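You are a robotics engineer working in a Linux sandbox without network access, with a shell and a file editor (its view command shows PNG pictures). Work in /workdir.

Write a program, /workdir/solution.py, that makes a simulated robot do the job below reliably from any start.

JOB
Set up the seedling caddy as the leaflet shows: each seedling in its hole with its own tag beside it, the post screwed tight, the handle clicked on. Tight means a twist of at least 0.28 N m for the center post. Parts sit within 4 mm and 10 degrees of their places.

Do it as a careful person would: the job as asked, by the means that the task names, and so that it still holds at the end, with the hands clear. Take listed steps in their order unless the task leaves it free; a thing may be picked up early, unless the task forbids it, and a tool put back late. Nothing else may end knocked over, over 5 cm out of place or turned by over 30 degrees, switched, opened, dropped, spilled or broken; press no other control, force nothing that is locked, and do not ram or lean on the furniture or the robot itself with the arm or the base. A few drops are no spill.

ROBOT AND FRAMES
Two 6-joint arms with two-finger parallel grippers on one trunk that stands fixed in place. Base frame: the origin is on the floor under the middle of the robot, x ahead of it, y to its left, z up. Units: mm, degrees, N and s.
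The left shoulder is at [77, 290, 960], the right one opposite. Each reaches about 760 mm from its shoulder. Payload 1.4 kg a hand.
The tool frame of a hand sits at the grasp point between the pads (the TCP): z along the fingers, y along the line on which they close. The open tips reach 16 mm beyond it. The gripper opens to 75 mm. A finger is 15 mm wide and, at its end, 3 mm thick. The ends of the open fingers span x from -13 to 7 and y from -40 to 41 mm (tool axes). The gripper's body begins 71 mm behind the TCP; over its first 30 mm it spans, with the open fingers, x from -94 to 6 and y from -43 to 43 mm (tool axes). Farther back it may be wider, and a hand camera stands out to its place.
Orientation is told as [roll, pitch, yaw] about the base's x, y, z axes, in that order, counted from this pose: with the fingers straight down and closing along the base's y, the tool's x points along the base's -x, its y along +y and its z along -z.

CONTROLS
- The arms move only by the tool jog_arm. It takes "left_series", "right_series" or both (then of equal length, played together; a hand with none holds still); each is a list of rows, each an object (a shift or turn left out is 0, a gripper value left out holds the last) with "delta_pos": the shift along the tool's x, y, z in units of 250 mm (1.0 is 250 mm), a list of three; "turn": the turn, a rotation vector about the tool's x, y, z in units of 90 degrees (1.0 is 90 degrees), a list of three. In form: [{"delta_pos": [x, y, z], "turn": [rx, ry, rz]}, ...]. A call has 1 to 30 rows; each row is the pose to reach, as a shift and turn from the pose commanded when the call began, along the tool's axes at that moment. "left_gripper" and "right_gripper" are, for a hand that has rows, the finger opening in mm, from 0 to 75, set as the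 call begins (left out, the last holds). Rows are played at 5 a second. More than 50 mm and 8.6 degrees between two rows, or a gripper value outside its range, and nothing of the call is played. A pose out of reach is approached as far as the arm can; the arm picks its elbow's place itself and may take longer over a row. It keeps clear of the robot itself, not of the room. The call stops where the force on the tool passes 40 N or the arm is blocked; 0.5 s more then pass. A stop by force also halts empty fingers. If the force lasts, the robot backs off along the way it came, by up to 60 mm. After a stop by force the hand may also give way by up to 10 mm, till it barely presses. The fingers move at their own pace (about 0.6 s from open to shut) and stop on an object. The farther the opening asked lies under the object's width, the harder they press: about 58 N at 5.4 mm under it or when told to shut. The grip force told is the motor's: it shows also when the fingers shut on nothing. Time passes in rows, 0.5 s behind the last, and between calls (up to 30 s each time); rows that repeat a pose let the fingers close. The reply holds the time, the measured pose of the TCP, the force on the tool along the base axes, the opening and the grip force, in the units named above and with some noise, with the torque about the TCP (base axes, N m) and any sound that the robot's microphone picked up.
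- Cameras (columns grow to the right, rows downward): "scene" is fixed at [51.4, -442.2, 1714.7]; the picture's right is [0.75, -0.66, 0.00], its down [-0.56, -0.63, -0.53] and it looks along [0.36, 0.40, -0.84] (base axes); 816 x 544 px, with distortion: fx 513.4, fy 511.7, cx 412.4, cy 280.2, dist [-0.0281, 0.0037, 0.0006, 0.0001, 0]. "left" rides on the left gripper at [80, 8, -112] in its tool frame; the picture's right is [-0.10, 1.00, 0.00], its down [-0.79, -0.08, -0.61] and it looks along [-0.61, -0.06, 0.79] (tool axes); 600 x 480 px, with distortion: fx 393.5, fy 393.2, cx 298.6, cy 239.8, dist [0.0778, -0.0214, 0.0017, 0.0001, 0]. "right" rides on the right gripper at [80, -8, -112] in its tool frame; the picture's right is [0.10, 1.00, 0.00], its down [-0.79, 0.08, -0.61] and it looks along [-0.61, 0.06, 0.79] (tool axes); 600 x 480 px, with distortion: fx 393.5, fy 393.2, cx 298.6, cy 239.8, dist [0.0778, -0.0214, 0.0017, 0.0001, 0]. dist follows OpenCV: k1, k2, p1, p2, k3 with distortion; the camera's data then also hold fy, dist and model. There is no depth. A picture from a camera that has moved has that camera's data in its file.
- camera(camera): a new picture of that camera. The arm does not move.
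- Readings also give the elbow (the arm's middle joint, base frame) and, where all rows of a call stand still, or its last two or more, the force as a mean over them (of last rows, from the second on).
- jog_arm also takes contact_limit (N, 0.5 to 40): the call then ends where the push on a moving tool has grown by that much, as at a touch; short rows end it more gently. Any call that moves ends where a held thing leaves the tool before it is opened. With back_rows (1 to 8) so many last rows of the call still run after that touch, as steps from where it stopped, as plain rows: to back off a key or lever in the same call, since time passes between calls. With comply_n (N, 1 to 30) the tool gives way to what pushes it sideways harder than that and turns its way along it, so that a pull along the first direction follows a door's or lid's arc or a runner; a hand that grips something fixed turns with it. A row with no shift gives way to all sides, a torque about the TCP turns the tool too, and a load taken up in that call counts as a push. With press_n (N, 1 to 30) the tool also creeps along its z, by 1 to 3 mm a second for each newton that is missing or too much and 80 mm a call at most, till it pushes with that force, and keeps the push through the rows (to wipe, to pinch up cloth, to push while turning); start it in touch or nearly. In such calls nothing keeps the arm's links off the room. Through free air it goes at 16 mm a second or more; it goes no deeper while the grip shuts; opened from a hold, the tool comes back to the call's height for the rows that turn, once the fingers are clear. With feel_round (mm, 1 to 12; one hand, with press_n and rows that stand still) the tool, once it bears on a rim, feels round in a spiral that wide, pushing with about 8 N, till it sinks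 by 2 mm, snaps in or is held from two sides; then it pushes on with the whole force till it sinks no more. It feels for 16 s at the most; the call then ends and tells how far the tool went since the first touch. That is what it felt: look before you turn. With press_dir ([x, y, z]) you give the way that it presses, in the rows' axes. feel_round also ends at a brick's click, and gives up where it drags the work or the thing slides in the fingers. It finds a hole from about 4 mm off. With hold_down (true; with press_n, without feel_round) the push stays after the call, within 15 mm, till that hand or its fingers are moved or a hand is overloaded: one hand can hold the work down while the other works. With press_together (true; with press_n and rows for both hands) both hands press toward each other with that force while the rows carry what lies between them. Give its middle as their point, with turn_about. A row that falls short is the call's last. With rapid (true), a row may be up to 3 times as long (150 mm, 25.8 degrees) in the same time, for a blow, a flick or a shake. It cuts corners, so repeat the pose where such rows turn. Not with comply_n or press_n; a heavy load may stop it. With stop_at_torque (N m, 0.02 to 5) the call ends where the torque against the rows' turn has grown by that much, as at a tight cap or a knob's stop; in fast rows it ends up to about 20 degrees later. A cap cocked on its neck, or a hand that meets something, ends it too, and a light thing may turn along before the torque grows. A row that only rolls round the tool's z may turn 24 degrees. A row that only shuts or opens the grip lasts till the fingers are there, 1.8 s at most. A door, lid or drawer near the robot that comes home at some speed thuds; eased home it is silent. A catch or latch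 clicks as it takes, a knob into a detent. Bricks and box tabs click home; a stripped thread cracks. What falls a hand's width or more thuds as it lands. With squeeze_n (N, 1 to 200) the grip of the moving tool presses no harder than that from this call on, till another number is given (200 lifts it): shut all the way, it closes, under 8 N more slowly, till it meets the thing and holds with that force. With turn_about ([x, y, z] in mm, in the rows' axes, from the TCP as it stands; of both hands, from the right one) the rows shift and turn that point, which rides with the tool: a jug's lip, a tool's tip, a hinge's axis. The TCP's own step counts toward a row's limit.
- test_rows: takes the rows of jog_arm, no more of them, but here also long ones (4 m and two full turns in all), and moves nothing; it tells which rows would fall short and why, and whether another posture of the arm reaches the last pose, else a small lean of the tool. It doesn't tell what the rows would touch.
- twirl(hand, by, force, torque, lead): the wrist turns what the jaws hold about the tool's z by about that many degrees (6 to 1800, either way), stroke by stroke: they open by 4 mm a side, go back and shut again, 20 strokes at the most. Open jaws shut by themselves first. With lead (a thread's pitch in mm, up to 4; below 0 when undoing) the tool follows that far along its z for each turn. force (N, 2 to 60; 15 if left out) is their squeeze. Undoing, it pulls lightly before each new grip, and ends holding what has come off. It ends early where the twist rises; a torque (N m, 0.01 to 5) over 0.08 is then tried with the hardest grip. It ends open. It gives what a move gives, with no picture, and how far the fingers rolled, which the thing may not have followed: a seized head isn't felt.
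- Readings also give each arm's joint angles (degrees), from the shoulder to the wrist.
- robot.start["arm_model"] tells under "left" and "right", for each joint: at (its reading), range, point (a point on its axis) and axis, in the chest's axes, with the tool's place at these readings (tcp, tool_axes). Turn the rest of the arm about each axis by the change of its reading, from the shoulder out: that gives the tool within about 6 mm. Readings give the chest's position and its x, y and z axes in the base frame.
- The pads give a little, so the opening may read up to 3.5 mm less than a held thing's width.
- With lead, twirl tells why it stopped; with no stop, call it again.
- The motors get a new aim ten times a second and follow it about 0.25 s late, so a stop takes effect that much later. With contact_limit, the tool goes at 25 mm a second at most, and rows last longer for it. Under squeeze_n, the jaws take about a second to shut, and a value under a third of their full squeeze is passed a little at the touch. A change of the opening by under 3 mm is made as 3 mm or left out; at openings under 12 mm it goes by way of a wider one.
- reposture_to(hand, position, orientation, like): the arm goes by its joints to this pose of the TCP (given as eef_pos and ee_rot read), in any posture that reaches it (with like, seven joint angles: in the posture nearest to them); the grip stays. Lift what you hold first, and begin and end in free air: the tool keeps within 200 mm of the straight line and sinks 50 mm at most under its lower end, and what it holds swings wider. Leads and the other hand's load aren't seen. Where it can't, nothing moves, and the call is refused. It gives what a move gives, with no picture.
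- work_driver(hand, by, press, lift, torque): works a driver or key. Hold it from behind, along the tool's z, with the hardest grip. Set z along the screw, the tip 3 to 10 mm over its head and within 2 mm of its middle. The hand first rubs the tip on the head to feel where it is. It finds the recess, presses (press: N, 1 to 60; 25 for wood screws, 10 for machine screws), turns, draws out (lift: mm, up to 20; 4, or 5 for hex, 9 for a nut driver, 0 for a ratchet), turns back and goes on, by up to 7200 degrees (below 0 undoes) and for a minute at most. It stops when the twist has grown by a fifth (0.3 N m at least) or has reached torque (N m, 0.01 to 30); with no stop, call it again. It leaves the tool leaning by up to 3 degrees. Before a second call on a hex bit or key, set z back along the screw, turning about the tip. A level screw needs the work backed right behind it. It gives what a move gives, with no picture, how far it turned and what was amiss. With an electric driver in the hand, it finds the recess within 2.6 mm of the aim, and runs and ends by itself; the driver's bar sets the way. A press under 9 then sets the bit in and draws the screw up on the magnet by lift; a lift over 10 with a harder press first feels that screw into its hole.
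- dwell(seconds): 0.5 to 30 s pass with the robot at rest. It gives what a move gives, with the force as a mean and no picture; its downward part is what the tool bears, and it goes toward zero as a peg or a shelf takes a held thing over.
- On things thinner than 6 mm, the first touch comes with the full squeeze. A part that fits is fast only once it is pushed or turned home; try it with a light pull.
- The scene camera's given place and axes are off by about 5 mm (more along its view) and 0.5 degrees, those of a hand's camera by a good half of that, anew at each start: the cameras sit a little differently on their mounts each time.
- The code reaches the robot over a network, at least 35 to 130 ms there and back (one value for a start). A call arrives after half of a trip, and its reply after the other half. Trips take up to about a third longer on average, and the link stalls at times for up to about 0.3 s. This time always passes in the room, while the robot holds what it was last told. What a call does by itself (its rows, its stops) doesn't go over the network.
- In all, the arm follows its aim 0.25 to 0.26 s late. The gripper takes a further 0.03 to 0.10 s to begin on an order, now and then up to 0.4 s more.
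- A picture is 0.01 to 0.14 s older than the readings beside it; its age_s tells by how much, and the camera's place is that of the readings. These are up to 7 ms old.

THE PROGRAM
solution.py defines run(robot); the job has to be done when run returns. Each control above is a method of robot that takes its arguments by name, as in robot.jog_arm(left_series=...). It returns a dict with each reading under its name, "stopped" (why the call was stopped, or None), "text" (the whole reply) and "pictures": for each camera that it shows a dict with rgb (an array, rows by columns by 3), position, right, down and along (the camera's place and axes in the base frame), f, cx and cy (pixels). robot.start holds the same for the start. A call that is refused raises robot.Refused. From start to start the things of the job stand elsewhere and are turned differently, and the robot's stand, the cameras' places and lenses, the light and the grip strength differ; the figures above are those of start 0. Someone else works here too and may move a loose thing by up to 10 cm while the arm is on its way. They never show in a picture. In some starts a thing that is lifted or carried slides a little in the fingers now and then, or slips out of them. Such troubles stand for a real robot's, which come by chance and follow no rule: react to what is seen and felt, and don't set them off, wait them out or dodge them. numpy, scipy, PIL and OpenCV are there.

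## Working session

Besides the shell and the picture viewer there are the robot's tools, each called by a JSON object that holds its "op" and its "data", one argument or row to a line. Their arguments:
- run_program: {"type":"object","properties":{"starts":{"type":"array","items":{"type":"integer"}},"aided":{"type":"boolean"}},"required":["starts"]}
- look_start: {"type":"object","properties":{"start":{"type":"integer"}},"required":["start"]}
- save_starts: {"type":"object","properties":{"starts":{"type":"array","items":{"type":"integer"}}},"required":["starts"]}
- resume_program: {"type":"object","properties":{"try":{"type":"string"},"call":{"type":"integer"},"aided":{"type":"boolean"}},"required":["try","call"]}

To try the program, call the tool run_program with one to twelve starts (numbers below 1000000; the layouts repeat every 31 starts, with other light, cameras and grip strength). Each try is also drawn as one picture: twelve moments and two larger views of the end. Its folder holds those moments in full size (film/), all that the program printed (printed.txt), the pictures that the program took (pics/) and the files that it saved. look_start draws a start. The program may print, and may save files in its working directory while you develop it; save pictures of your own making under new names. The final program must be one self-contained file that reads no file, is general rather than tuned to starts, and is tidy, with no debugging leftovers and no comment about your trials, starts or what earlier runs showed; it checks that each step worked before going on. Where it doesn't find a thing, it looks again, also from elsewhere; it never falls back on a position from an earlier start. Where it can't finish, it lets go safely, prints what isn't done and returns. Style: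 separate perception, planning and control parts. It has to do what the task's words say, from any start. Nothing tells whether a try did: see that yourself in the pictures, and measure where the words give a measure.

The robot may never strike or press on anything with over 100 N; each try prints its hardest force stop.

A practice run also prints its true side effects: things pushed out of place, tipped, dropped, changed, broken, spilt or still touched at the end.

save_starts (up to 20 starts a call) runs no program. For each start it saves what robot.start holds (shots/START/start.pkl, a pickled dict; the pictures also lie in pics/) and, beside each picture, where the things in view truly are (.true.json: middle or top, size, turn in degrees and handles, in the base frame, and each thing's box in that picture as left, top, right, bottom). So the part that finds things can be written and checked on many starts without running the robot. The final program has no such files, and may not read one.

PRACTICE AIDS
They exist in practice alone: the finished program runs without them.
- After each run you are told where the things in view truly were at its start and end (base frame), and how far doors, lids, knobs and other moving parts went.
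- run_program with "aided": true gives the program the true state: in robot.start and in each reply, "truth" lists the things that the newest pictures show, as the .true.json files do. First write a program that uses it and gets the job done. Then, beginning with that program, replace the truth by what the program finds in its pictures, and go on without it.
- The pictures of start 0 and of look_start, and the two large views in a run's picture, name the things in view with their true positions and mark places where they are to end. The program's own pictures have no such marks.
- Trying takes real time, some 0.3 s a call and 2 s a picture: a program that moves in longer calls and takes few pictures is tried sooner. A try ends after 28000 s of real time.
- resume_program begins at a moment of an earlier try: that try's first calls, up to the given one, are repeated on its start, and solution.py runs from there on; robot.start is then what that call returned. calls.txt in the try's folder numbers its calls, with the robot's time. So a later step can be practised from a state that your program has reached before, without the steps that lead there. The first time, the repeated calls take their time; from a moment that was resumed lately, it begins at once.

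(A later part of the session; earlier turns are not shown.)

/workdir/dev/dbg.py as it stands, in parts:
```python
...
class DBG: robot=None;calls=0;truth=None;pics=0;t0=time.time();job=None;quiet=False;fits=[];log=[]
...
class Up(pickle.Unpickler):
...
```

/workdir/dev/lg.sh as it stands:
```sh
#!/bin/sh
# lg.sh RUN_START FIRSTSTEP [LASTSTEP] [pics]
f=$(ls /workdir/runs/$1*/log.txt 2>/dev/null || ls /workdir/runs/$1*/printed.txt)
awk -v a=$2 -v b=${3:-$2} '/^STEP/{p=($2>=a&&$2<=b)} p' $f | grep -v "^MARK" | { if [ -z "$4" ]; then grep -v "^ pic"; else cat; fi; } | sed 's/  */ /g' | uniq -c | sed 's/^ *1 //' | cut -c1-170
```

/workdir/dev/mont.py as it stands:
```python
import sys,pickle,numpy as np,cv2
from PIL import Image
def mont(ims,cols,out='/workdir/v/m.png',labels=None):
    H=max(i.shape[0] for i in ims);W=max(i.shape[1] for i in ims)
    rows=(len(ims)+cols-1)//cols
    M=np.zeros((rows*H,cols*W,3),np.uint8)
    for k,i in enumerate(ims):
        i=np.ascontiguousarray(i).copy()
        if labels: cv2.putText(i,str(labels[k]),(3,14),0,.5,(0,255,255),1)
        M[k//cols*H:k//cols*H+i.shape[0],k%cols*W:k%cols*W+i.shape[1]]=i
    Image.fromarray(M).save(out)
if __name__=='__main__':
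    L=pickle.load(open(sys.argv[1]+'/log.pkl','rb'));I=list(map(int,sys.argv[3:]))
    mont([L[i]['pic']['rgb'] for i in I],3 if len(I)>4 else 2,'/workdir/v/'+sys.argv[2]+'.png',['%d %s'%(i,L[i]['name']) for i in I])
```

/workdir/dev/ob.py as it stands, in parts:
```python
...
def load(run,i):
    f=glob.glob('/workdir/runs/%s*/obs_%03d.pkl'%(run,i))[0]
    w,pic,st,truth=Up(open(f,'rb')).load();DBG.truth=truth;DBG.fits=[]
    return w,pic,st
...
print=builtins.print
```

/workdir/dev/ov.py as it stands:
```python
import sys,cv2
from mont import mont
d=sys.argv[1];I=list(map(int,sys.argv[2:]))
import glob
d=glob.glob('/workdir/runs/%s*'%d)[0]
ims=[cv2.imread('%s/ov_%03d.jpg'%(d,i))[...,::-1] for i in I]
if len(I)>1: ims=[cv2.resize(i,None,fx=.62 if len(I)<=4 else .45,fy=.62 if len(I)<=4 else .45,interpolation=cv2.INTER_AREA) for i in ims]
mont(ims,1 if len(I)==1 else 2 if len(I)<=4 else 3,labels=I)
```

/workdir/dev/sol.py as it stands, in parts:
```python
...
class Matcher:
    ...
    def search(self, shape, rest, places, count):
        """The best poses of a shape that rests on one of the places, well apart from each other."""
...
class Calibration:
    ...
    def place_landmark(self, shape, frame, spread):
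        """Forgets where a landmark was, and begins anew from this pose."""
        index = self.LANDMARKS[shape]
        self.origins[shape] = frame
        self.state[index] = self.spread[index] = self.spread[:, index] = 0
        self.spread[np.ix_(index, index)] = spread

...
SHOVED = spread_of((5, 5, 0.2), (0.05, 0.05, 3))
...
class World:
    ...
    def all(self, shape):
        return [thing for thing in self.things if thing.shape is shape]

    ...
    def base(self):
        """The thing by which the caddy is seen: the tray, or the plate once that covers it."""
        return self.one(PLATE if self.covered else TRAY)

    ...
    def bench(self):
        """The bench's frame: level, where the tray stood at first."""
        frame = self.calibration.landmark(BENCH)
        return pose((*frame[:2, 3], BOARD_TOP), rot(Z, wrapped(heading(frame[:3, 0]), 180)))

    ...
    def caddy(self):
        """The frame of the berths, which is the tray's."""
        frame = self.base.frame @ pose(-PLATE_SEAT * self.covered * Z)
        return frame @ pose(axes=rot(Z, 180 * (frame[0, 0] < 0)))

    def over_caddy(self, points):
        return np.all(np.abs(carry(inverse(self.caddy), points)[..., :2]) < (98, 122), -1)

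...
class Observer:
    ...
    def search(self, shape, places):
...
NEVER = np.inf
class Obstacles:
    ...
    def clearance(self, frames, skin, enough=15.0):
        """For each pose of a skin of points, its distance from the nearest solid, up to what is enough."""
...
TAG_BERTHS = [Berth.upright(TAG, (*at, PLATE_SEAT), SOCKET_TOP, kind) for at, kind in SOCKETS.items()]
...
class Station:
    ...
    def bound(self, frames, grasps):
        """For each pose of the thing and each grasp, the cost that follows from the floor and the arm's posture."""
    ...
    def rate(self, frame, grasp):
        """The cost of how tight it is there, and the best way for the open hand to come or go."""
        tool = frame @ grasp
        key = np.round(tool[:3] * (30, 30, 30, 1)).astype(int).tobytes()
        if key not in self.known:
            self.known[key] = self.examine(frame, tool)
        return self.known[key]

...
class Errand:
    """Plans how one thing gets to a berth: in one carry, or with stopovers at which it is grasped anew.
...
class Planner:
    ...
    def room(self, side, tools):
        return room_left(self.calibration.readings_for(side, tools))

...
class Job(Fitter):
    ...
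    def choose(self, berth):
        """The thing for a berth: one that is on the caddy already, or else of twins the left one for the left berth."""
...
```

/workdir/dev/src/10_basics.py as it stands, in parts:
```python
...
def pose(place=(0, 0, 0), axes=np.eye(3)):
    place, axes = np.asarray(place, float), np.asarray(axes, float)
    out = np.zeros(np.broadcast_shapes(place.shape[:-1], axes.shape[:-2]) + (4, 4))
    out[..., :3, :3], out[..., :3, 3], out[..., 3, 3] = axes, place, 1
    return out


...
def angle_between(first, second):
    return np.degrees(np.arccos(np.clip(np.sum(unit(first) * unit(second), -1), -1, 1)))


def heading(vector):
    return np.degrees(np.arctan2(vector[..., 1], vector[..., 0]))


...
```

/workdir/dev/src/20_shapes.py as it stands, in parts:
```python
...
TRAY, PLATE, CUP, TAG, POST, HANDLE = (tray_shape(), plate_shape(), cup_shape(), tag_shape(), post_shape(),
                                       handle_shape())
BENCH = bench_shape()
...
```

View /workdir/v/m.png

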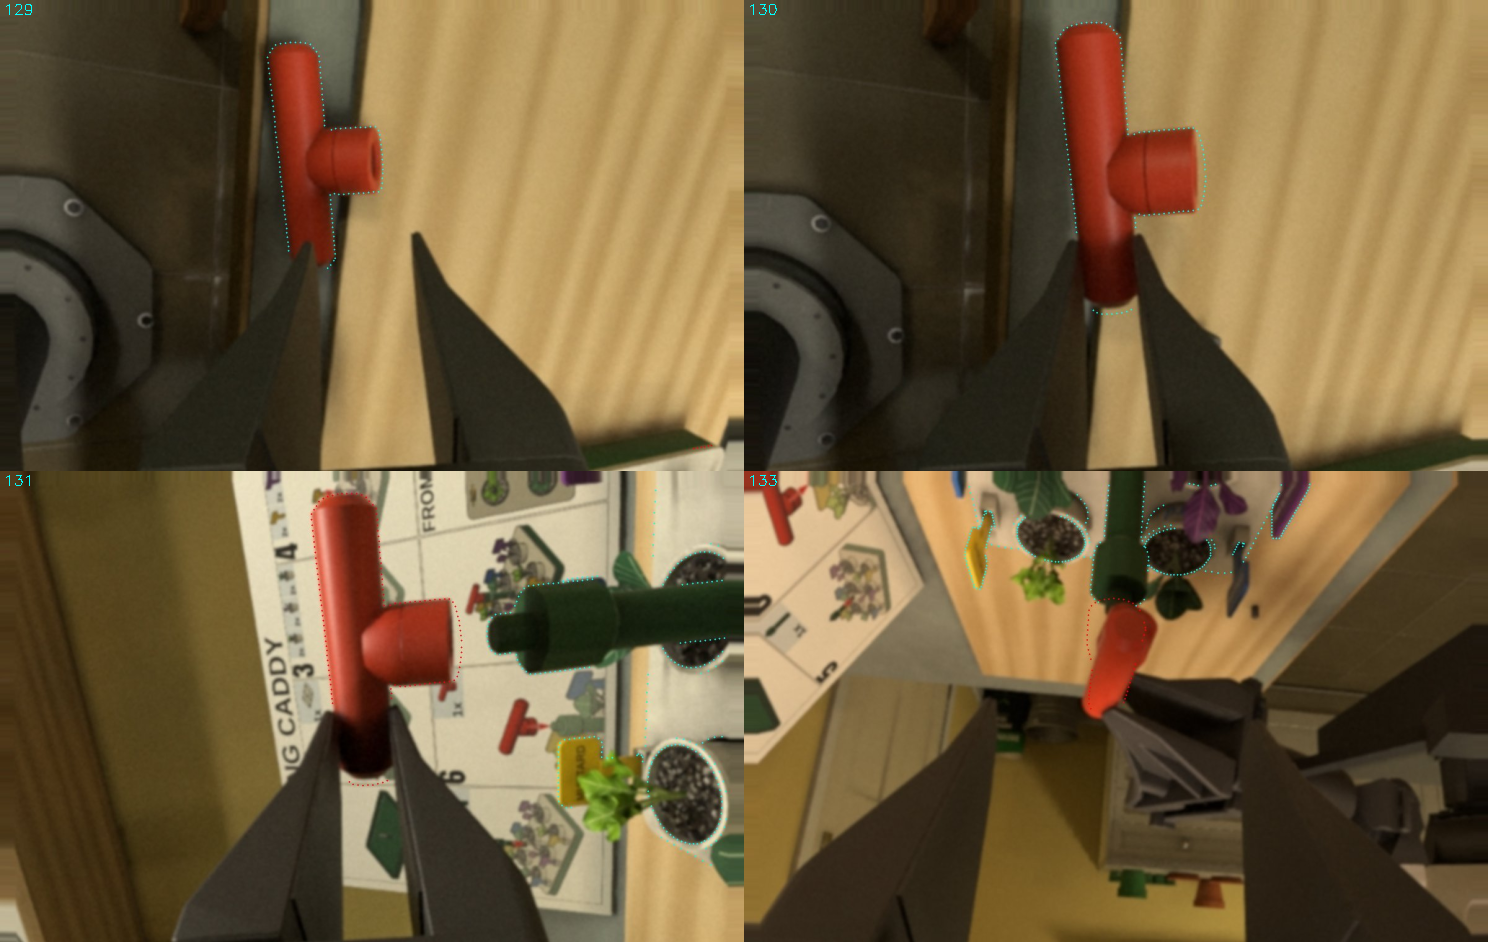

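```bash
cd /workdir/dev && cat > t44.py <<'EOF'
import re,glob,sys,numpy as np,collections
D=collections.defaultdict(list)
for f in sorted(sum((glob.glob('/workdir/runs/%s_*/log.txt'%r) for r in sys.argv[1:]),[])):
    name=None;n=0
    for l in open(f):
        if l.startswith('PLAN'): name=re.search(r'(plate|seedling|tag|post|handle)',l).group(1)+('*' if 'STOPOVER' in l else '');n=0
        if l.strip().startswith('peck'): n+=1
        m=re.match(r'\s+down \[(.*?)\]',l)
        if m: D[name].append([*map(float,m.group(1).split()),n])
np.set_printoptions(precision=1,suppress=True,linewidth=200)
for k,v in D.items():
    v=np.array(v);print(k,len(v),'z',np.percentile(v[:,2],[0,2,10,50,90,98,100]),'xy',np.percentile(np.hypot(v[:,0],v[:,1]),[50,90,100]),'pecks',np.percentile(v[:,3],[50,75,90,100]))
EOF
python3 t44.py 034 037
cat > t45.py <<'EOF'
from ob import *
def job(run,m):
    DBG.calls,j,extra=Up(open(glob.glob('/workdir/runs/%s*/mark_%s.pkl'%(run,m))[0],'rb')).load();return j
if __name__=='__main__':
  j=job('037_start148','s11');w=j.world;b=TAG_BERTHS[2];t=j.choose(b);print(w.caddy[:3,3])
  for mk in (0,1):
    e=Errand(j.planner,t,b,1,mk)
    for st in e.stations:
        fr=w.caddy@b.poses;c=st.bound(fr,e.grasps)
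        for i,g in zip(*np.nonzero(c<NEVER)):
            tool=fr[i]@e.grasps[g];ex=st.rate(fr[i],e.grasps[g])[0]
            print(mk,st.side,i,g,'tilt %.0f az %.0f'%(angle_between(tool[:3,2],-Z),heading(tool[:3,2])),'bound %.1f'%c[i,g],'room %.1f'%j.planner.room(st.side,tool),'gap %.1f'%st.obstacles.clearance(tool,st.open_hand,9.),ex) if i==0 or 1 else 0
EOF
python3 t45.py | head -60
```

```text
plate 25 z [-0.7 -0.7 -0.5 -0.1  0.3  0.4  0.5] xy [1.1 1.7 3.9] pecks [ 1.  2.  2. 20.]
seedling 138 z [-3.5 -2.4 -1.1  0.2  1.6  2.5  2.6] xy [1.9 3.6 5.5] pecks [1. 1. 1. 4.]
seedling* 10 z [-4.8 -4.7 -4.  -0.6  1.1  2.1  2.4] xy [1.4 4.1 9.3] pecks [0.  1.  1.1 2. ]
tag* 28 z [-2.5 -1.7 -0.6  0.   1.   1.3  1.5] xy [0.9 1.6 2.7] pecks [1.  2.  2.3 9. ]
tag 132 z [-2.  -1.1 -0.6  0.1  1.   1.5  3.5] xy [1.  2.1 4.1] pecks [ 1.  2.  3. 12.]
post 22 z [-5.6 -3.8 -1.3 -0.6  0.1  5.9  9.3] xy [1.3 2.5 4.7] pecks [  2.    3.8  25.  192. ]
handle 20 z [-1.2 -1.2 -1.  -0.2  1.4  5.3  6.8] xy [2.1 3.1 6.4] pecks [ 3.  15.2 27.3 61. ]
handle* 2 z [-1.3 -1.3 -1.3 -1.1 -1.  -0.9 -0.9] xy [0.5 0.7 0.8] pecks [0. 0. 0. 0.]
post* 5 z [-0.6 -0.5 -0.1  1.1  2.   2.2  2.3] xy [2.9 4.9 6.3] pecks [0. 0. 0. 0.]
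[541.06  82.05 749.77]
0 1 0 15 tilt 45 az 1 bound 2.4 room 14.5 gap -4.2 inf
0 1 0 16 tilt 50 az 1 bound 1.0 room 30.1 gap -13.1 inf
0 1 0 17 tilt 55 az 1 bound 1.2 room 39.1 gap -7.7 inf
0 1 0 18 tilt 60 az 1 bound 1.4 room 46.3 gap -8.5 inf
0 1 0 19 tilt 65 az 1 bound 1.7 room 52.1 gap -13.0 inf
0 1 0 20 tilt 70 az 1 bound 2.0 room 53.9 gap -15.1 inf
0 1 0 21 tilt 75 az 1 bound 2.3 room 52.3 gap -11.4 inf
0 1 1 47 tilt 45 az 1 bound 2.4 room 14.5 gap -4.2 inf
0 1 1 48 tilt 50 az 1 bound 1.0 room 30.1 gap -13.1 inf
0 1 1 49 tilt 55 az 1 bound 1.2 room 39.1 gap -7.7 inf
0 1 1 50 tilt 60 az 1 bound 1.4 room 46.3 gap -8.5 inf
0 1 1 51 tilt 65 az 1 bound 1.7 room 52.1 gap -13.0 inf
0 1 1 52 tilt 70 az 1 bound 2.0 room 53.9 gap -15.1 inf
0 1 1 53 tilt 75 az 1 bound 2.3 room 52.3 gap -11.4 inf
0 -1 0 16 tilt 50 az 1 bound 1.1 room 22.4 gap -12.2 inf
0 -1 0 17 tilt 55 az 1 bound 1.2 room 34.1 gap -7.4 inf
0 -1 0 18 tilt 60 az 1 bound 1.4 room 41.9 gap -8.5 inf
0 -1 0 19 tilt 65 az 1 bound 1.7 room 48.1 gap -12.8 inf
0 -1 0 20 tilt 70 az 1 bound 2.0 room 52.8 gap -14.8 inf
0 -1 0 21 tilt 75 az 1 bound 2.3 room 54.1 gap -11.8 inf
0 -1 1 48 tilt 50 az 1 bound 1.1 room 22.4 gap -12.2 inf
0 -1 1 49 tilt 55 az 1 bound 1.2 room 34.1 gap -7.4 inf
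0 -1 1 50 tilt 60 az 1 bound 1.4 room 41.9 gap -8.5 inf
0 -1 1 51 tilt 65 az 1 bound 1.7 room 48.1 gap -12.8 inf
0 -1 1 52 tilt 70 az 1 bound 2.0 room 52.8 gap -14.8 inf
0 -1 1 53 tilt 75 az 1 bound 2.3 room 54.1 gap -11.8 inf
1 1 0 15 tilt 45 az 1 bound 2.4 room 14.5 gap -4.2 inf
1 1 0 16 tilt 50 az 1 bound 1.0 room 30.1 gap -13.1 inf
1 1 0 17 tilt 55 az 1 bound 1.2 room 39.1 gap -7.7 inf
1 1 0 18 tilt 60 az 1 bound 1.4 room 46.3 gap -8.5 inf
1 1 0 19 tilt 65 az 1 bound 1.7 room 52.1 gap -13.0 inf
1 1 0 20 tilt 70 az 1 bound 2.0 room 53.9 gap -15.1 inf
1 1 0 21 tilt 75 az 1 bound 2.3 room 52.3 gap -11.4 inf
1 1 0 82 tilt 45 az 1 bound 1.2 room 21.1 gap -2.4 inf
1 1 0 83 tilt 50 az 1 bound 1.0 room 34.1 gap -8.6 inf
1 1 0 84 tilt 55 az 1 bound 1.2 room 42.5 gap -8.4 inf
1 1 0 85 tilt 60 az 1 bound 1.4 room 49.3 gap -6.6 inf
1 1 0 86 tilt 65 az 1 bound 1.7 room 54.8 gap -10.3 inf
1 1 0 87 tilt 70 az 1 bound 2.0 room 53.4 gap -18.9 inf
1 1 0 88 tilt 75 az 1 bound 3.4 room 51.8 gap -14.3 inf
1 1 1 47 tilt 45 az 1 bound 2.4 room 14.5 gap -4.2 inf
1 1 1 48 tilt 50 az 1 bound 1.0 room 30.1 gap -13.1 inf
1 1 1 49 tilt 55 az 1 bound 1.2 room 39.1 gap -7.7 inf
1 1 1 50 tilt 60 az 1 bound 1.4 room 46.3 gap -8.5 inf
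1 1 1 51 tilt 65 az 1 bound 1.7 room 52.1 gap -13.0 inf
1 1 1 52 tilt 70 az 1 bound 2.0 room 53.9 gap -15.1 inf
1 1 1 53 tilt 75 az 1 bound 2.3 room 52.3 gap -11.4 inf
1 1 1 118 tilt 45 az 1 bound 1.2 room 21.1 gap -2.4 inf
1 1 1 119 tilt 50 az 1 bound 1.0 room 34.1 gap -8.6 inf
1 1 1 120 tilt 55 az 1 bound 1.2 room 42.5 gap -8.4 inf
1 1 1 121 tilt 60 az 1 bound 1.4 room 49.3 gap -6.6 inf
1 1 1 122 tilt 65 az 1 bound 1.7 room 54.8 gap -10.3 inf
1 1 1 123 tilt 70 az 1 bound 2.0 room 53.4 gap -18.9 inf
1 1 1 124 tilt 75 az 1 bound 3.4 room 51.8 gap -14.3 inf
1 -1 0 16 tilt 50 az 1 bound 1.1 room 22.4 gap -12.2 inf
1 -1 0 17 tilt 55 az 1 bound 1.2 room 34.1 gap -7.4 inf
1 -1 0 18 tilt 60 az 1 bound 1.4 room 41.9 gap -8.5 inf
1 -1 0 19 tilt 65 az 1 bound 1.7 room 48.1 gap -12.8 inf
1 -1 0 20 tilt 70 az 1 bound 2.0 room 52.8 gap -14.8 inf
```

```bash
cd /workdir/dev && cat > t46.py <<'EOF'
from t45 import *
import copy
for run,m,bi in (('037_start148','s11',(0,1,2)),):
  for y in (-20,30,80,130,180):
    row=[]
    for x in (500,510,520,530,540):
        j=job(run,m);w=j.world
        w.things=[t for t in w.things if t.shape in (TRAY,PLATE) or w.over_caddy(t.middle) and t.shape is CUP or t.shape is TAG and not w.over_caddy(t.middle)]
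        ch=pose((x-w.caddy[0,3],y-w.caddy[1,3],0))
        for t in w.things: t.frame=ch@t.frame
        w.calibration.place_landmark(PLATE,w.base.frame,SHOVED);w.calibration.place_landmark(BENCH,pose((x,y,750)),SHOVED)
        t=[t for t in w.all(TAG)][0];s=''
        for b in TAG_BERTHS[:3]:
            e=Errand(j.planner,t,b,1);best=[]
            for st in e.stations:
                fr=w.caddy@b.poses[:1];c=st.bound(fr,e.grasps)
                best+=[c[0,g]+st.rate(fr[0],e.grasps[g])[0] for g in np.flatnonzero(c[0]<NEVER)]
            s+='%5.1f'%min(best,default=np.inf)
        row.append(s)
    print(y,' |'.join(row))
EOF
python3 t46.py; cat > t47.py <<'EOF'
from t45 import *
for d in sorted(glob.glob('/workdir/runs/03[47]_*')):
    j=job(d.split('/')[-1],'s2');k=int(d.split('start')[1])%31
    LAY=pickle.load(open('layouts.pkl','rb'))
    print(k,j.world.bench[:2,3]-LAY[k]['tray'],end=' ')
EOF
python3 t47.py
```

```text
-20   0.5  0.8  0.4 |  0.5  0.9  0.5 |  0.5  1.8  0.5 |  1.3  inf  0.5 |  1.3  inf  0.9
30   0.3  0.5  0.5 |  0.4  0.8  0.9 |  0.4  0.8  0.9 |  0.5  1.1  1.1 |  0.5  2.9  2.5
80   0.3  0.4  0.9 |  0.3  0.5  1.4 |  0.4  0.5  3.3 |  0.4  0.5  inf |  0.4  0.8  inf
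130   0.2  0.3  0.5 |  0.3  0.4  0.5 |  0.3  0.4  0.9 |  0.3  0.4  0.9 |  0.4  0.5  1.2
180   0.2  0.2  0.4 |  0.2  0.3  0.4 |  0.3  0.3  0.5 |  0.3  0.4  0.5 |  0.4  0.4  0.6
7 [1.41 1.98] 10 [-10.66  -1.51] 12 [-3.94  2.87] 14 [-2.67 -3.12] 16 [-5.74 -1.8 ] 18 [ 1.41 -3.99] 21 [5.37 0.89] 24 [17.24 -4.24] 30 [ 4.95 -0.09] 1 [-2.47 -1.15] 2 [-8.28  3.89] 6 [ 4.71 -0.46] 0 [2.43 1.41] 3 [ 1.3  -5.05] 5 [-8.75 -0.83] 6 [ 6.5 -1.9] 8 [9.15 5.29] 13 [5.57 1.87] 16 [-4.35 -0.82] 18 [ 1.91 -2.58] 22 [-12.26  -2.48] 24 [17.37  0.37] 26 [ 0.43 -0.14] 30 [3.58 0.69] 
```

```bash
cd /workdir/dev && for d in ../runs/037_*; do s=$(basename $d); echo $s post $(./lg.sh $s 16 16 | grep -c peck) handle $(./lg.sh $s 18 18 | grep -c peck) plate $(./lg.sh $s 1 1 | grep -c peck) $(./lg.sh $s 16 18 | grep -E "^PLAN" | cut -d' ' -f3-4,7-10 | tr '\n' ';'); done; ./lg.sh 037_start124 16 16 pics | grep -v "^ seen" | head -48 | cut -c1-140
```

```text
037_start124 post 25 handle 17 plate 2 post L tilt 3>13 az 154>-90;post L tilt 36>50 az 89>45;handle L tilt 18>85 az 58>-0;
037_start127 post 1 handle 62 plate 1 post L tilt 35>50 az -71>-105;handle L tilt 32>81 az 47>-21;handle L tilt 22>22 az -43>-65;
037_start129 post 1 handle 0 plate 1 post L tilt 37>55 az -47>-90;
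037_start130 post 1 handle 1 plate 1 post L tilt 31>55 az 114>-90;handle L tilt 26>80 az 54>-1;
037_start132 post 0 handle 0 plate 1
037_start137 post 1 handle 3 plate 21 post L tilt 21>65 az 176>-90;handle L tilt 20>85 az -28>0;
037_start140 post 8 handle 10 plate 2 post L tilt 30>85 az -109>-90;handle L tilt 17>85 az -67>-0;
037_start142 post 1 handle 9 plate 1 post L tilt 41>45 az -18>-90;handle L tilt 18>85 az -112>-0;
037_start146 post 2 handle 7 plate 1 post R tilt 15>15 az 50>-82;post R tilt 17>15 az 47>-82;post R tilt 41>45 az 0>104;handle L tilt 15>90 az -164>-1;
037_start148 post 0 handle 0 plate 2
037_start150 post 1 handle 1 plate 1 post L tilt 34>55 az 33>-90;handle L tilt 24>80 az -36>0;
037_start154 post 25 handle 3 plate 2 post L tilt 1>2 az 102>60;post L tilt 36>50 az 59>45;handle L tilt 17>85 az 174>-0;
STEP 16 screw the post tight t=898 real 1049
 pic 115 c437 L 0.1s 16 PoHa | 
PLAN t=910 post L cost 4.6 tilt 3>13 az 154>-90 [-28.85 352.08 9.05] STOPOVER
 before post seen [-154.43 222.12 15.72] yaw -152.3 tilt 97.2 true [-206. 211. 7.] yaw 135.0 tilt 99 err [0.02 0.77 2.04]
 pic 116 c444 L 0.8s 16 Ha | po:42/94 po:40/93 DOUBT post
 pic 117 c446 L 0.9s 16 Ha | po:42/94 po:40/93 DOUBT post
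 width 25.8 57.9 [-0.25 0. -0.13 0. 0. 0. ]
 held post UNSEEN [-155.17 223.64 51.71] yaw -151.8 tilt 97.3 true [-206. 212. 43.] yaw 136.0 tilt 99 err [-0.66 1.02 2.02]
 pic 118 c448 L 0.8s 16 Ha | po:54/93 po:54/93 DOUBT post
 down [-1.18 -0.54 2.28] [1.3, 0.2, 2.9]
 pic 119 c454 L 0.1s 16 PoHa | 
 after post seen [-33.66 352.91 8.16] yaw 92.2 tilt 85.3 true [-34. 300. 12.] yaw 170.0 tilt 86 err [-0.13 0.09 0.52]
 pic 120 c456 L 0.2s 16 PoHa | po:51/73 po:48/73 
PLAN t=946 post L cost 1.5 tilt 36>50 az 89>45 [ 0. 0. 53.5] 
 before post seen [-32.33 352.72 8.59] yaw 92.2 tilt 85.5 true [-34. 300. 12.] yaw 170.0 tilt 86 err [ 1.04 -0.11 0.73]
 pic 121 c463 L 0.5s 16 PoHa | po:30/42 po:32/36 
 width 26.0 58.0 [-1.2 -0.31 -0.08 0.3 -0.26 0.14]
 held post seen [-33.16 354.91 43.73] yaw 90.2 tilt 85.9 true [-34. 301. 47.] yaw 169.0 tilt 86 err [0.04 1.06 0.54]
 pic 122 c466 L 0.7s 16 PlPoSeSeSeSeSeSeTaTaTaTaTaTa | pl:104/115 po:32/42 po:34/42 
 pic 123 c469 R 0.4s 16 PlPoSeSeSeSeSeSeTaTaTaTaTaTa | pl:167/208 po:44/44 
 spotted post seen [-0.5 -1.62 66.86] yaw -135.1 tilt 0.7 true [ 0. 0. 119.] yaw -113.0 tilt 1 err [-0.12 -1.15 0.85]
 hover [-0.39 -2.33 7.31]
 peck [0. 0.] [-1.38 -0.78 -1.58] [-2.4, 1.6, -0.1]
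 pic 124 c474 R 0.4s 16 PlPoSeSeSeSeSeSeTaTaTaTaTaTa | pl:169/213 po:43/44 
 spotted post seen [-0.43 0.57 58.31] yaw -134.7 tilt 1.0 true [ 0. 1. 111.] yaw -112.0 tilt 0 err [-0.1 -1.3 0.31]
 peck [0.86 0.25] [-0.54 -0.97 -0.95] [-3.1, 2.9, 0.6]
 pic 125 c477 R 0.4s 16 PlPoSeSeSeSeSeSeTaTaTaTaTaTa | pl:171/213 po:42/43 
 spotted post seen [-0.51 -0.39 58.39] yaw -134.8 tilt 1.0 true [ 0. 1. 111.] yaw -112.0 tilt 0 err [-0.09 -2.18 0.38]
 peck [1.77 1.35] [-0.56 -1.16 -1.34] [-1.8, 3.5, -0.2]
 pic 126 c480 R 0.4s 16 PlPoHaSeSeSeSeSeSeTaTaTaTaTaTa | pl:169/213 po:40/43 
 spotted post seen [-0.46 -0.37 58.28] yaw -134.9 tilt 1.0 true [ 0. 1. 111.] yaw -112.0 tilt 0 err [-0.14 -2.25 0.27]
 pic 127 c482 R 0.4s 16 PlPoSeSeSeSeSeSeTaTaTaTaTaTa | pl:170/213 po:39/43 ha:12/18 
 peck [2.64 2.63] [-0.2 -0.4 -0.58] [-2.0, 2.4, 0.4]
 pic 128 c484 R 0.4s 16 PlPoSeSeSeSeSeSeTaTaTaTaTaTa | pl:169/215 po:43/43 
 spotted post seen [-0.43 -0.47 58.32] yaw -134.9 tilt 1.0 true [ 0. 1. 111.] yaw -112.0 tilt 0 err [-0.09 -2.36 0.31]
 peck [3.46 3.88] [-0.32 -0.98 -1.28] [-1.8, 3.2, -1.3]
 pic 129 c487 R 0.5s 16 PlPoSeSeSeSeSeSeTaTaTaTaTaTa | pl:170/213 po:42/44 
 spotted post seen [-0.31 -0.52 58.22] yaw -134.9 tilt 1.1 true [ 0. 1. 111.] yaw -112.0 tilt 0 err [-0.22 -2.51 0.21]
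 peck [4.18 5.17] [-0.04 -0.98 -1.31] [-1.9, 3.6, -0.3]
 pic 130 c490 R 0.4s 16 PlPoSeSeSeSeSeSeTaTaTaTaTaTa | pl:170/214 po:43/44 
 spotted post seen [-0.35 -0.59 58.24] yaw -134.9 tilt 1.0 true [ 0. 1. 111.] yaw -112.0 tilt 0 err [-0.13 -2.53 0.23]
 pic 131 c492 R 0.4s 16 PlPoSeSeSeSeSeSeTaTaTaTaTaTa | pl:165/210 po:39/43 ha:13/19 
 peck [4.72 6.72] [-0.16 -0.32 -0.63] [-1.7, 3.7, 0.0]
 pic 132 c494 R 0.4s 16 PlPoSeSeSeSeSeSeTaTaTaTaTaTa | pl:166/213 po:42/43 ha:12/18 
 spotted post seen [-0.06 -0.58 58.25] yaw -134.9 tilt 1.0 true [ 0. 0. 111.] yaw -112.0 tilt 0 err [ 0.25 -1.42 0.24]
 peck [5.25 8.22] [-0.2 -1.03 -1.36] [-2.3, 2.5, 0.0]
 pic 133 c497 R 0.4s 16 PlPoSeSeSeSeSeSeTaTaTaTaTaTa | pl:171/213 po:44/44 
 spotted post seen [-0.05 -0.5 58.16] yaw -134.9 tilt 1.1 true [ 0. 0. 111.] yaw -112.0 tilt 0 err [ 0.23 -1.44 0.15]
```

```bash
cd /workdir/dev && cat > t48.py <<'EOF'
from ob import *
run,a,b=sys.argv[1],int(sys.argv[2]),int(sys.argv[3])
for k in range(a,b):
    w,pic,st=load(run,k)
    by=w.bystander
    print(k,[(x['name'][-5:],x['centre'],x.get('tilt'),x.get('yaw')) for x in DBG.truth if any(n in x['name'] for n in sys.argv[4:])], (w.calibration.tool(by)[:3,3]-w.caddy[:3,3]).round(1) if by else '', (by.command-by.read).round(1) if by else '')
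EOF
python3 t48.py 037_start124 123 165 post plate | cut -c1-200;  ./lg.sh 037_start124 16 16 | grep -v "^ seen" | grep -A14 Trouble | cut -c1-150; python3 ov.py 037_start124 123 126 127 133
```

```text
123 [('plate', [514.0, 80.0, 783.0], 0, -90.0), (' post', [514.0, 80.0, 869.0], 1, -113.0)] [ -5.3  -6.6 155.6] [-0.1  1.3 -0.7  0.3  0.4  0.2]
124 [('plate', [514.0, 80.0, 783.0], 0, -90.0), (' post', [514.0, 81.0, 861.0], 0, -112.0)] [ -5.4  -6.7 146.6] [-0.1 -1.9  3.9 -4.7  0.5 -0.6]
125 [('plate', [514.0, 80.0, 783.0], 0, -90.0), (' post', [514.0, 81.0, 861.0], 0, -112.0)] [ -5.7  -7.7 146.9] [-0.3 -2.   3.7 -4.6 -0.5 -0.9]
126 [('plate', [514.0, 80.0, 783.0], 0, -90.0), (' post', [514.0, 81.0, 861.0], 0, -112.0)] [ -5.8  -7.8 146.7] [-0.4 -2.   3.9 -4.8 -0.  -1. ]
127 [('plate', [514.0, 80.0, 783.0], 0, -90.0), (' post', [514.0, 81.0, 861.0], 0, -112.0)] [ -5.8  -8.  146.1] [-0.6 -3.1  2.  -1.5 -0.2 -1.3]
128 [('plate', [514.0, 80.0, 783.0], 0, -90.0), (' post', [514.0, 81.0, 861.0], 0, -112.0)] [ -5.8  -7.9 146.8] [-0.7 -2.5  4.5 -5.5 -0.9 -1.6]
129 [('plate', [514.0, 80.0, 783.0], 0, -90.0), (' post', [514.0, 81.0, 861.0], 0, -112.0)] [ -5.8  -7.9 146.7] [-0.8 -2.4  4.5 -5.5 -0.3 -1.6]
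130 [('plate', [514.0, 80.0, 783.0], 0, -90.0), (' post', [514.0, 81.0, 861.0], 0, -112.0)] [ -5.7  -7.9 146.8] [-1.1 -2.6  4.6 -5.6 -0.7 -2. ]
131 [('plate', [514.0, 80.0, 783.0], 0, -90.0), (' post', [514.0, 81.0, 861.0], 0, -112.0)] [ -5.5  -7.9 146. ] [-1.  -3.9  3.2 -2.6 -0.2 -2. ]
132 [('plate', [514.0, 80.0, 783.0], 0, -90.0), (' post', [514.0, 80.0, 861.0], 0, -112.0)] [ -5.8  -7.8 146.8] [-1.2 -3.   5.4 -6.5 -0.9 -2.3]
133 [('plate', [514.0, 80.0, 783.0], 0, -90.0), (' post', [514.0, 80.0, 861.0], 0, -112.0)] [ -5.9  -7.9 146.7] [-1.3 -3.   5.6 -6.5 -0.3 -2.4]
134 [('plate', [514.0, 80.0, 783.0], 0, -90.0), (' post', [514.0, 80.0, 861.0], 0, -112.0)] [ -5.9  -7.8 146.6] [-1.4 -3.   5.5 -6.6 -0.5 -2.5]
135 [('plate', [514.0, 80.0, 783.0], 0, -90.0), (' post', [514.0, 80.0, 860.0], 0, -112.0)] [ -5.9  -7.8 146. ] [-1.3 -3.3  2.6 -2.4 -0.2 -2.3]
136 [('plate', [514.0, 80.0, 783.0], 0, -90.0), (' post', [514.0, 80.0, 860.0], 0, -112.0)] [ -5.8  -7.7 146.6] [-1.4 -3.   5.6 -6.9 -0.5 -2.6]
137 [('plate', [514.0, 80.0, 783.0], 0, -90.0), (' post', [514.0, 80.0, 860.0], 0, -112.0)] [ -5.8  -7.8 146.5] [-1.5 -2.9  5.2 -6.5 -0.6 -2.7]
138 [('plate', [514.0, 80.0, 783.0], 0, -90.0), (' post', [514.0, 80.0, 860.0], 0, -112.0)] [ -5.8  -7.7 146.5] [-1.5 -2.8  5.1 -6.6 -0.6 -2.8]
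139 [('plate', [514.0, 80.0, 783.0], 0, -90.0), (' post', [514.0, 80.0, 860.0], 0, -112.0)] [ -5.8  -7.7 145.9] [-1.4 -3.   2.  -2.1 -0.2 -2.3]
140 [('plate', [514.0, 80.0, 783.0], 0, -90.0), (' post', [514.0, 80.0, 860.0], 0, -112.0)] [ -5.6  -7.7 146.5] [-1.6 -2.8  5.  -6.7 -0.7 -2.7]
141 [('plate', [514.0, 80.0, 783.0], 0, -90.0), (' post', [514.0, 80.0, 860.0], 0, -112.0)] [ -5.6  -7.7 146.4] [-1.6 -2.6  4.7 -6.3 -0.6 -2.7]
142 [('plate', [514.0, 80.0, 783.0], 0, -90.0), (' post', [514.0, 80.0, 860.0], 0, -112.0)] [ -5.6  -7.6 146.3] [-1.6 -2.5  4.6 -6.2 -0.6 -2.7]
143 [('plate', [514.0, 80.0, 783.0], 0, -90.0), (' post', [514.0, 80.0, 860.0], 0, -112.0)] [ -5.6  -7.6 145.5] [-1.6 -4.1  2.7 -2.9 -0.7 -2.8]
144 [('plate', [514.0, 80.0, 783.0], 0, -90.0), (' post', [514.0, 80.0, 860.0], 0, -112.0)] [ -5.7  -7.5 146.4] [-1.6 -2.7  4.8 -6.6 -0.9 -2.7]
145 [('plate', [514.0, 80.0, 783.0], 0, -90.0), (' post', [514.0, 80.0, 860.0], 0, -112.0)] [ -5.5  -7.5 146.2] [-1.6 -2.6  4.5 -6.2 -0.7 -2.7]
146 [('plate', [514.0, 80.0, 783.0], 0, -90.0), (' post', [514.0, 80.0, 860.0], 0, -112.0)] [ -5.5  -7.5 146.2] [-1.5 -2.6  4.7 -6.3 -0.4 -2.7]
147 [('plate', [514.0, 80.0, 783.0], 0, -90.0), (' post', [514.0, 80.0, 860.0], 0, -112.0)] [ -5.6  -7.5 145.4] [-1.6 -4.1  2.6 -2.8 -0.6 -2.7]
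148 [('plate', [514.0, 80.0, 783.0], 0, -90.0), (' post', [514.0, 80.0, 860.0], 0, -112.0)] [ -5.7  -7.8 145.9] [-1.6 -2.8  4.9 -6.6 -0.9 -2.8]
149 [('plate', [514.0, 80.0, 783.0], 0, -90.0), (' post', [514.0, 80.0, 860.0], 0, -112.0)] [ -5.7  -7.7 145.9] [-1.7 -2.7  4.6 -6.2 -0.9 -2.8]
150 [('plate', [514.0, 80.0, 783.0], 0, -90.0), (' post', [514.0, 80.0, 860.0], 0, -112.0)] [ -5.7  -7.7 145.8] [-1.6 -2.8  4.8 -6.5 -0.7 -2.9]
151 [('plate', [514.0, 80.0, 783.0], 0, -90.0), (' post', [514.0, 80.0, 860.0], 0, -112.0)] [ -5.8  -7.7 145. ] [-1.7 -4.2  2.7 -2.9 -1.  -3. ]
152 [('plate', [514.0, 80.0, 783.0], 0, -90.0), (' post', [514.0, 80.0, 860.0], 0, -112.0)] [ -5.8  -7.7 145.8] [-1.6 -3.   5.2 -6.9 -1.  -2.9]
153 [('plate', [514.0, 80.0, 783.0], 0, -90.0), (' post', [514.0, 80.0, 860.0], 0, -112.0)] [ -5.8  -7.6 145.7] [-1.6 -2.7  4.7 -6.3 -0.7 -2.9]
154 [('plate', [514.0, 80.0, 783.0], 0, -90.0), (' post', [514.0, 80.0, 860.0], 0, -112.0)] [ -5.8  -7.6 145.6] [-1.6 -2.7  4.7 -6.3 -0.7 -2.8]
155 [('plate', [514.0, 80.0, 783.0], 0, -90.0), (' post', [514.0, 80.0, 860.0], 0, -112.0)] [ -5.8  -7.6 144.7] [-1.6 -4.2  2.8 -2.9 -0.5 -2.8]
156 [('plate', [514.0, 80.0, 783.0], 0, -90.0), (' post', [514.0, 82.0, 880.0], 2, 112.0)]  
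157 [('plate', [514.0, 80.0, 783.0], 0, -90.0), (' post', [510.0, 82.0, 864.0], 1, 113.0)] [ -2.9   5.3 149.6] [-0.3  1.  -0.7  0.2 -1.5  0.2]
158 [('plate', [514.0, 80.0, 783.0], 0, -90.0), (' post', [514.0, 80.0, 856.0], 0, 113.0)] [  0.8   5.5 141.5] [-0.2  1.   0.  -0.7 -0.9 -0.5]
159 [('plate', [514.0, 81.0, 783.0], 0, -90.0), (' post', [514.0, 80.0, 856.0], 0, 113.0)]  
160 [('plate', [514.0, 81.0, 783.0], 0, -90.0), (' post', [514.0, 80.0, 856.0], 0, 113.0)] [  1.1  42.6 171.8] [-0.3 -1.3 -0.4  0.6 -0.9 -0.5]
161 [('plate', [514.0, 81.0, 783.0], 0, -90.0), (' post', [514.0, 80.0, 856.0], 0, 113.0)]  
162 [('plate', [514.0, 81.0, 783.0], 0, -90.0), (' post', [514.0, 80.0, 856.0], 0, 113.0)]  
163 [('plate', [513.0, 81.0, 783.0], 0, -90.0), (' post', [514.0, 81.0, 855.0], 0, -25.0)]  
164 [('plate', [513.0, 81.0, 783.0], 0, -90.0), (' post', [513.0, 81.0, 855.0], 0, -163.0)]  
Trouble: the post does not go in
 spotted post seen [-3.62 3.29 61.2 ] yaw 90.0 tilt 2.4 true [ -4. 2. 114.] yaw 113.0 tilt 1 err [-0. -0.86 0.16]
 hover [-2.99 2.48 1.62]
 peck [0. 0.] [-0.02 -0.54 -6.35] [-1.4, -0.3, 0.7]
 spotted post seen [-0.27 0.56 53.26] yaw 90.6 tilt 0.6 true [ 0. 0. 106.] yaw 113.0 tilt 0 err [-0.23 0.05 0.25]
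 down [ 0.32 -0.53 0.13] [2.5, -0.4, 1.6]
 after post seen [-0.14 0.47 53.36] yaw 89.4 tilt 0.9 true [ 0. 0. 106.] yaw 113.0 tilt 0 err [-0.12 -0.38 0.35]
 stroke post seen [ 0.45 0.29 53.2 ] yaw 90.3 tilt 0.7 true [ 0. 0. 106.] yaw 113.0 tilt 0 err [ 0.05 -0.19 0.19]
 twist 4.822112450406578 [0.02, 0.28, -0.01] [4.0, -3.3, 9.1] 26.0
 twist 137.7024544703608 [0.0, 0.08, 0.1] [-0.1, -0.6, 9.0] 26.0
 stroke post seen [ 0.21 0.32 52.92] yaw 90.8 tilt 0.7 true [ 0. 1. 105.] yaw -25.0 tilt 0 err [-0.24 -1.15 0.92]
 twist 4.375128433904294 [-0.14, 0.1, 0.06] [3.9, -2.0, 10.0] 26.0
 twist 137.69490752346 [0.01, -0.02, 0.04] [-0.8, -0.2, 8.4] 26.0
 stroke post seen [ 1.76 2.12 49.64] yaw 90.5 tilt 1.5 true [ -1. 1. 105.] yaw -163.0 tilt 0 err [ 1.78 0.16 -2.38]
 twist 4.200931318482731 [-0.2, -0.23, 0.04] [0.9, -1.3, 8.0] 26.0
```

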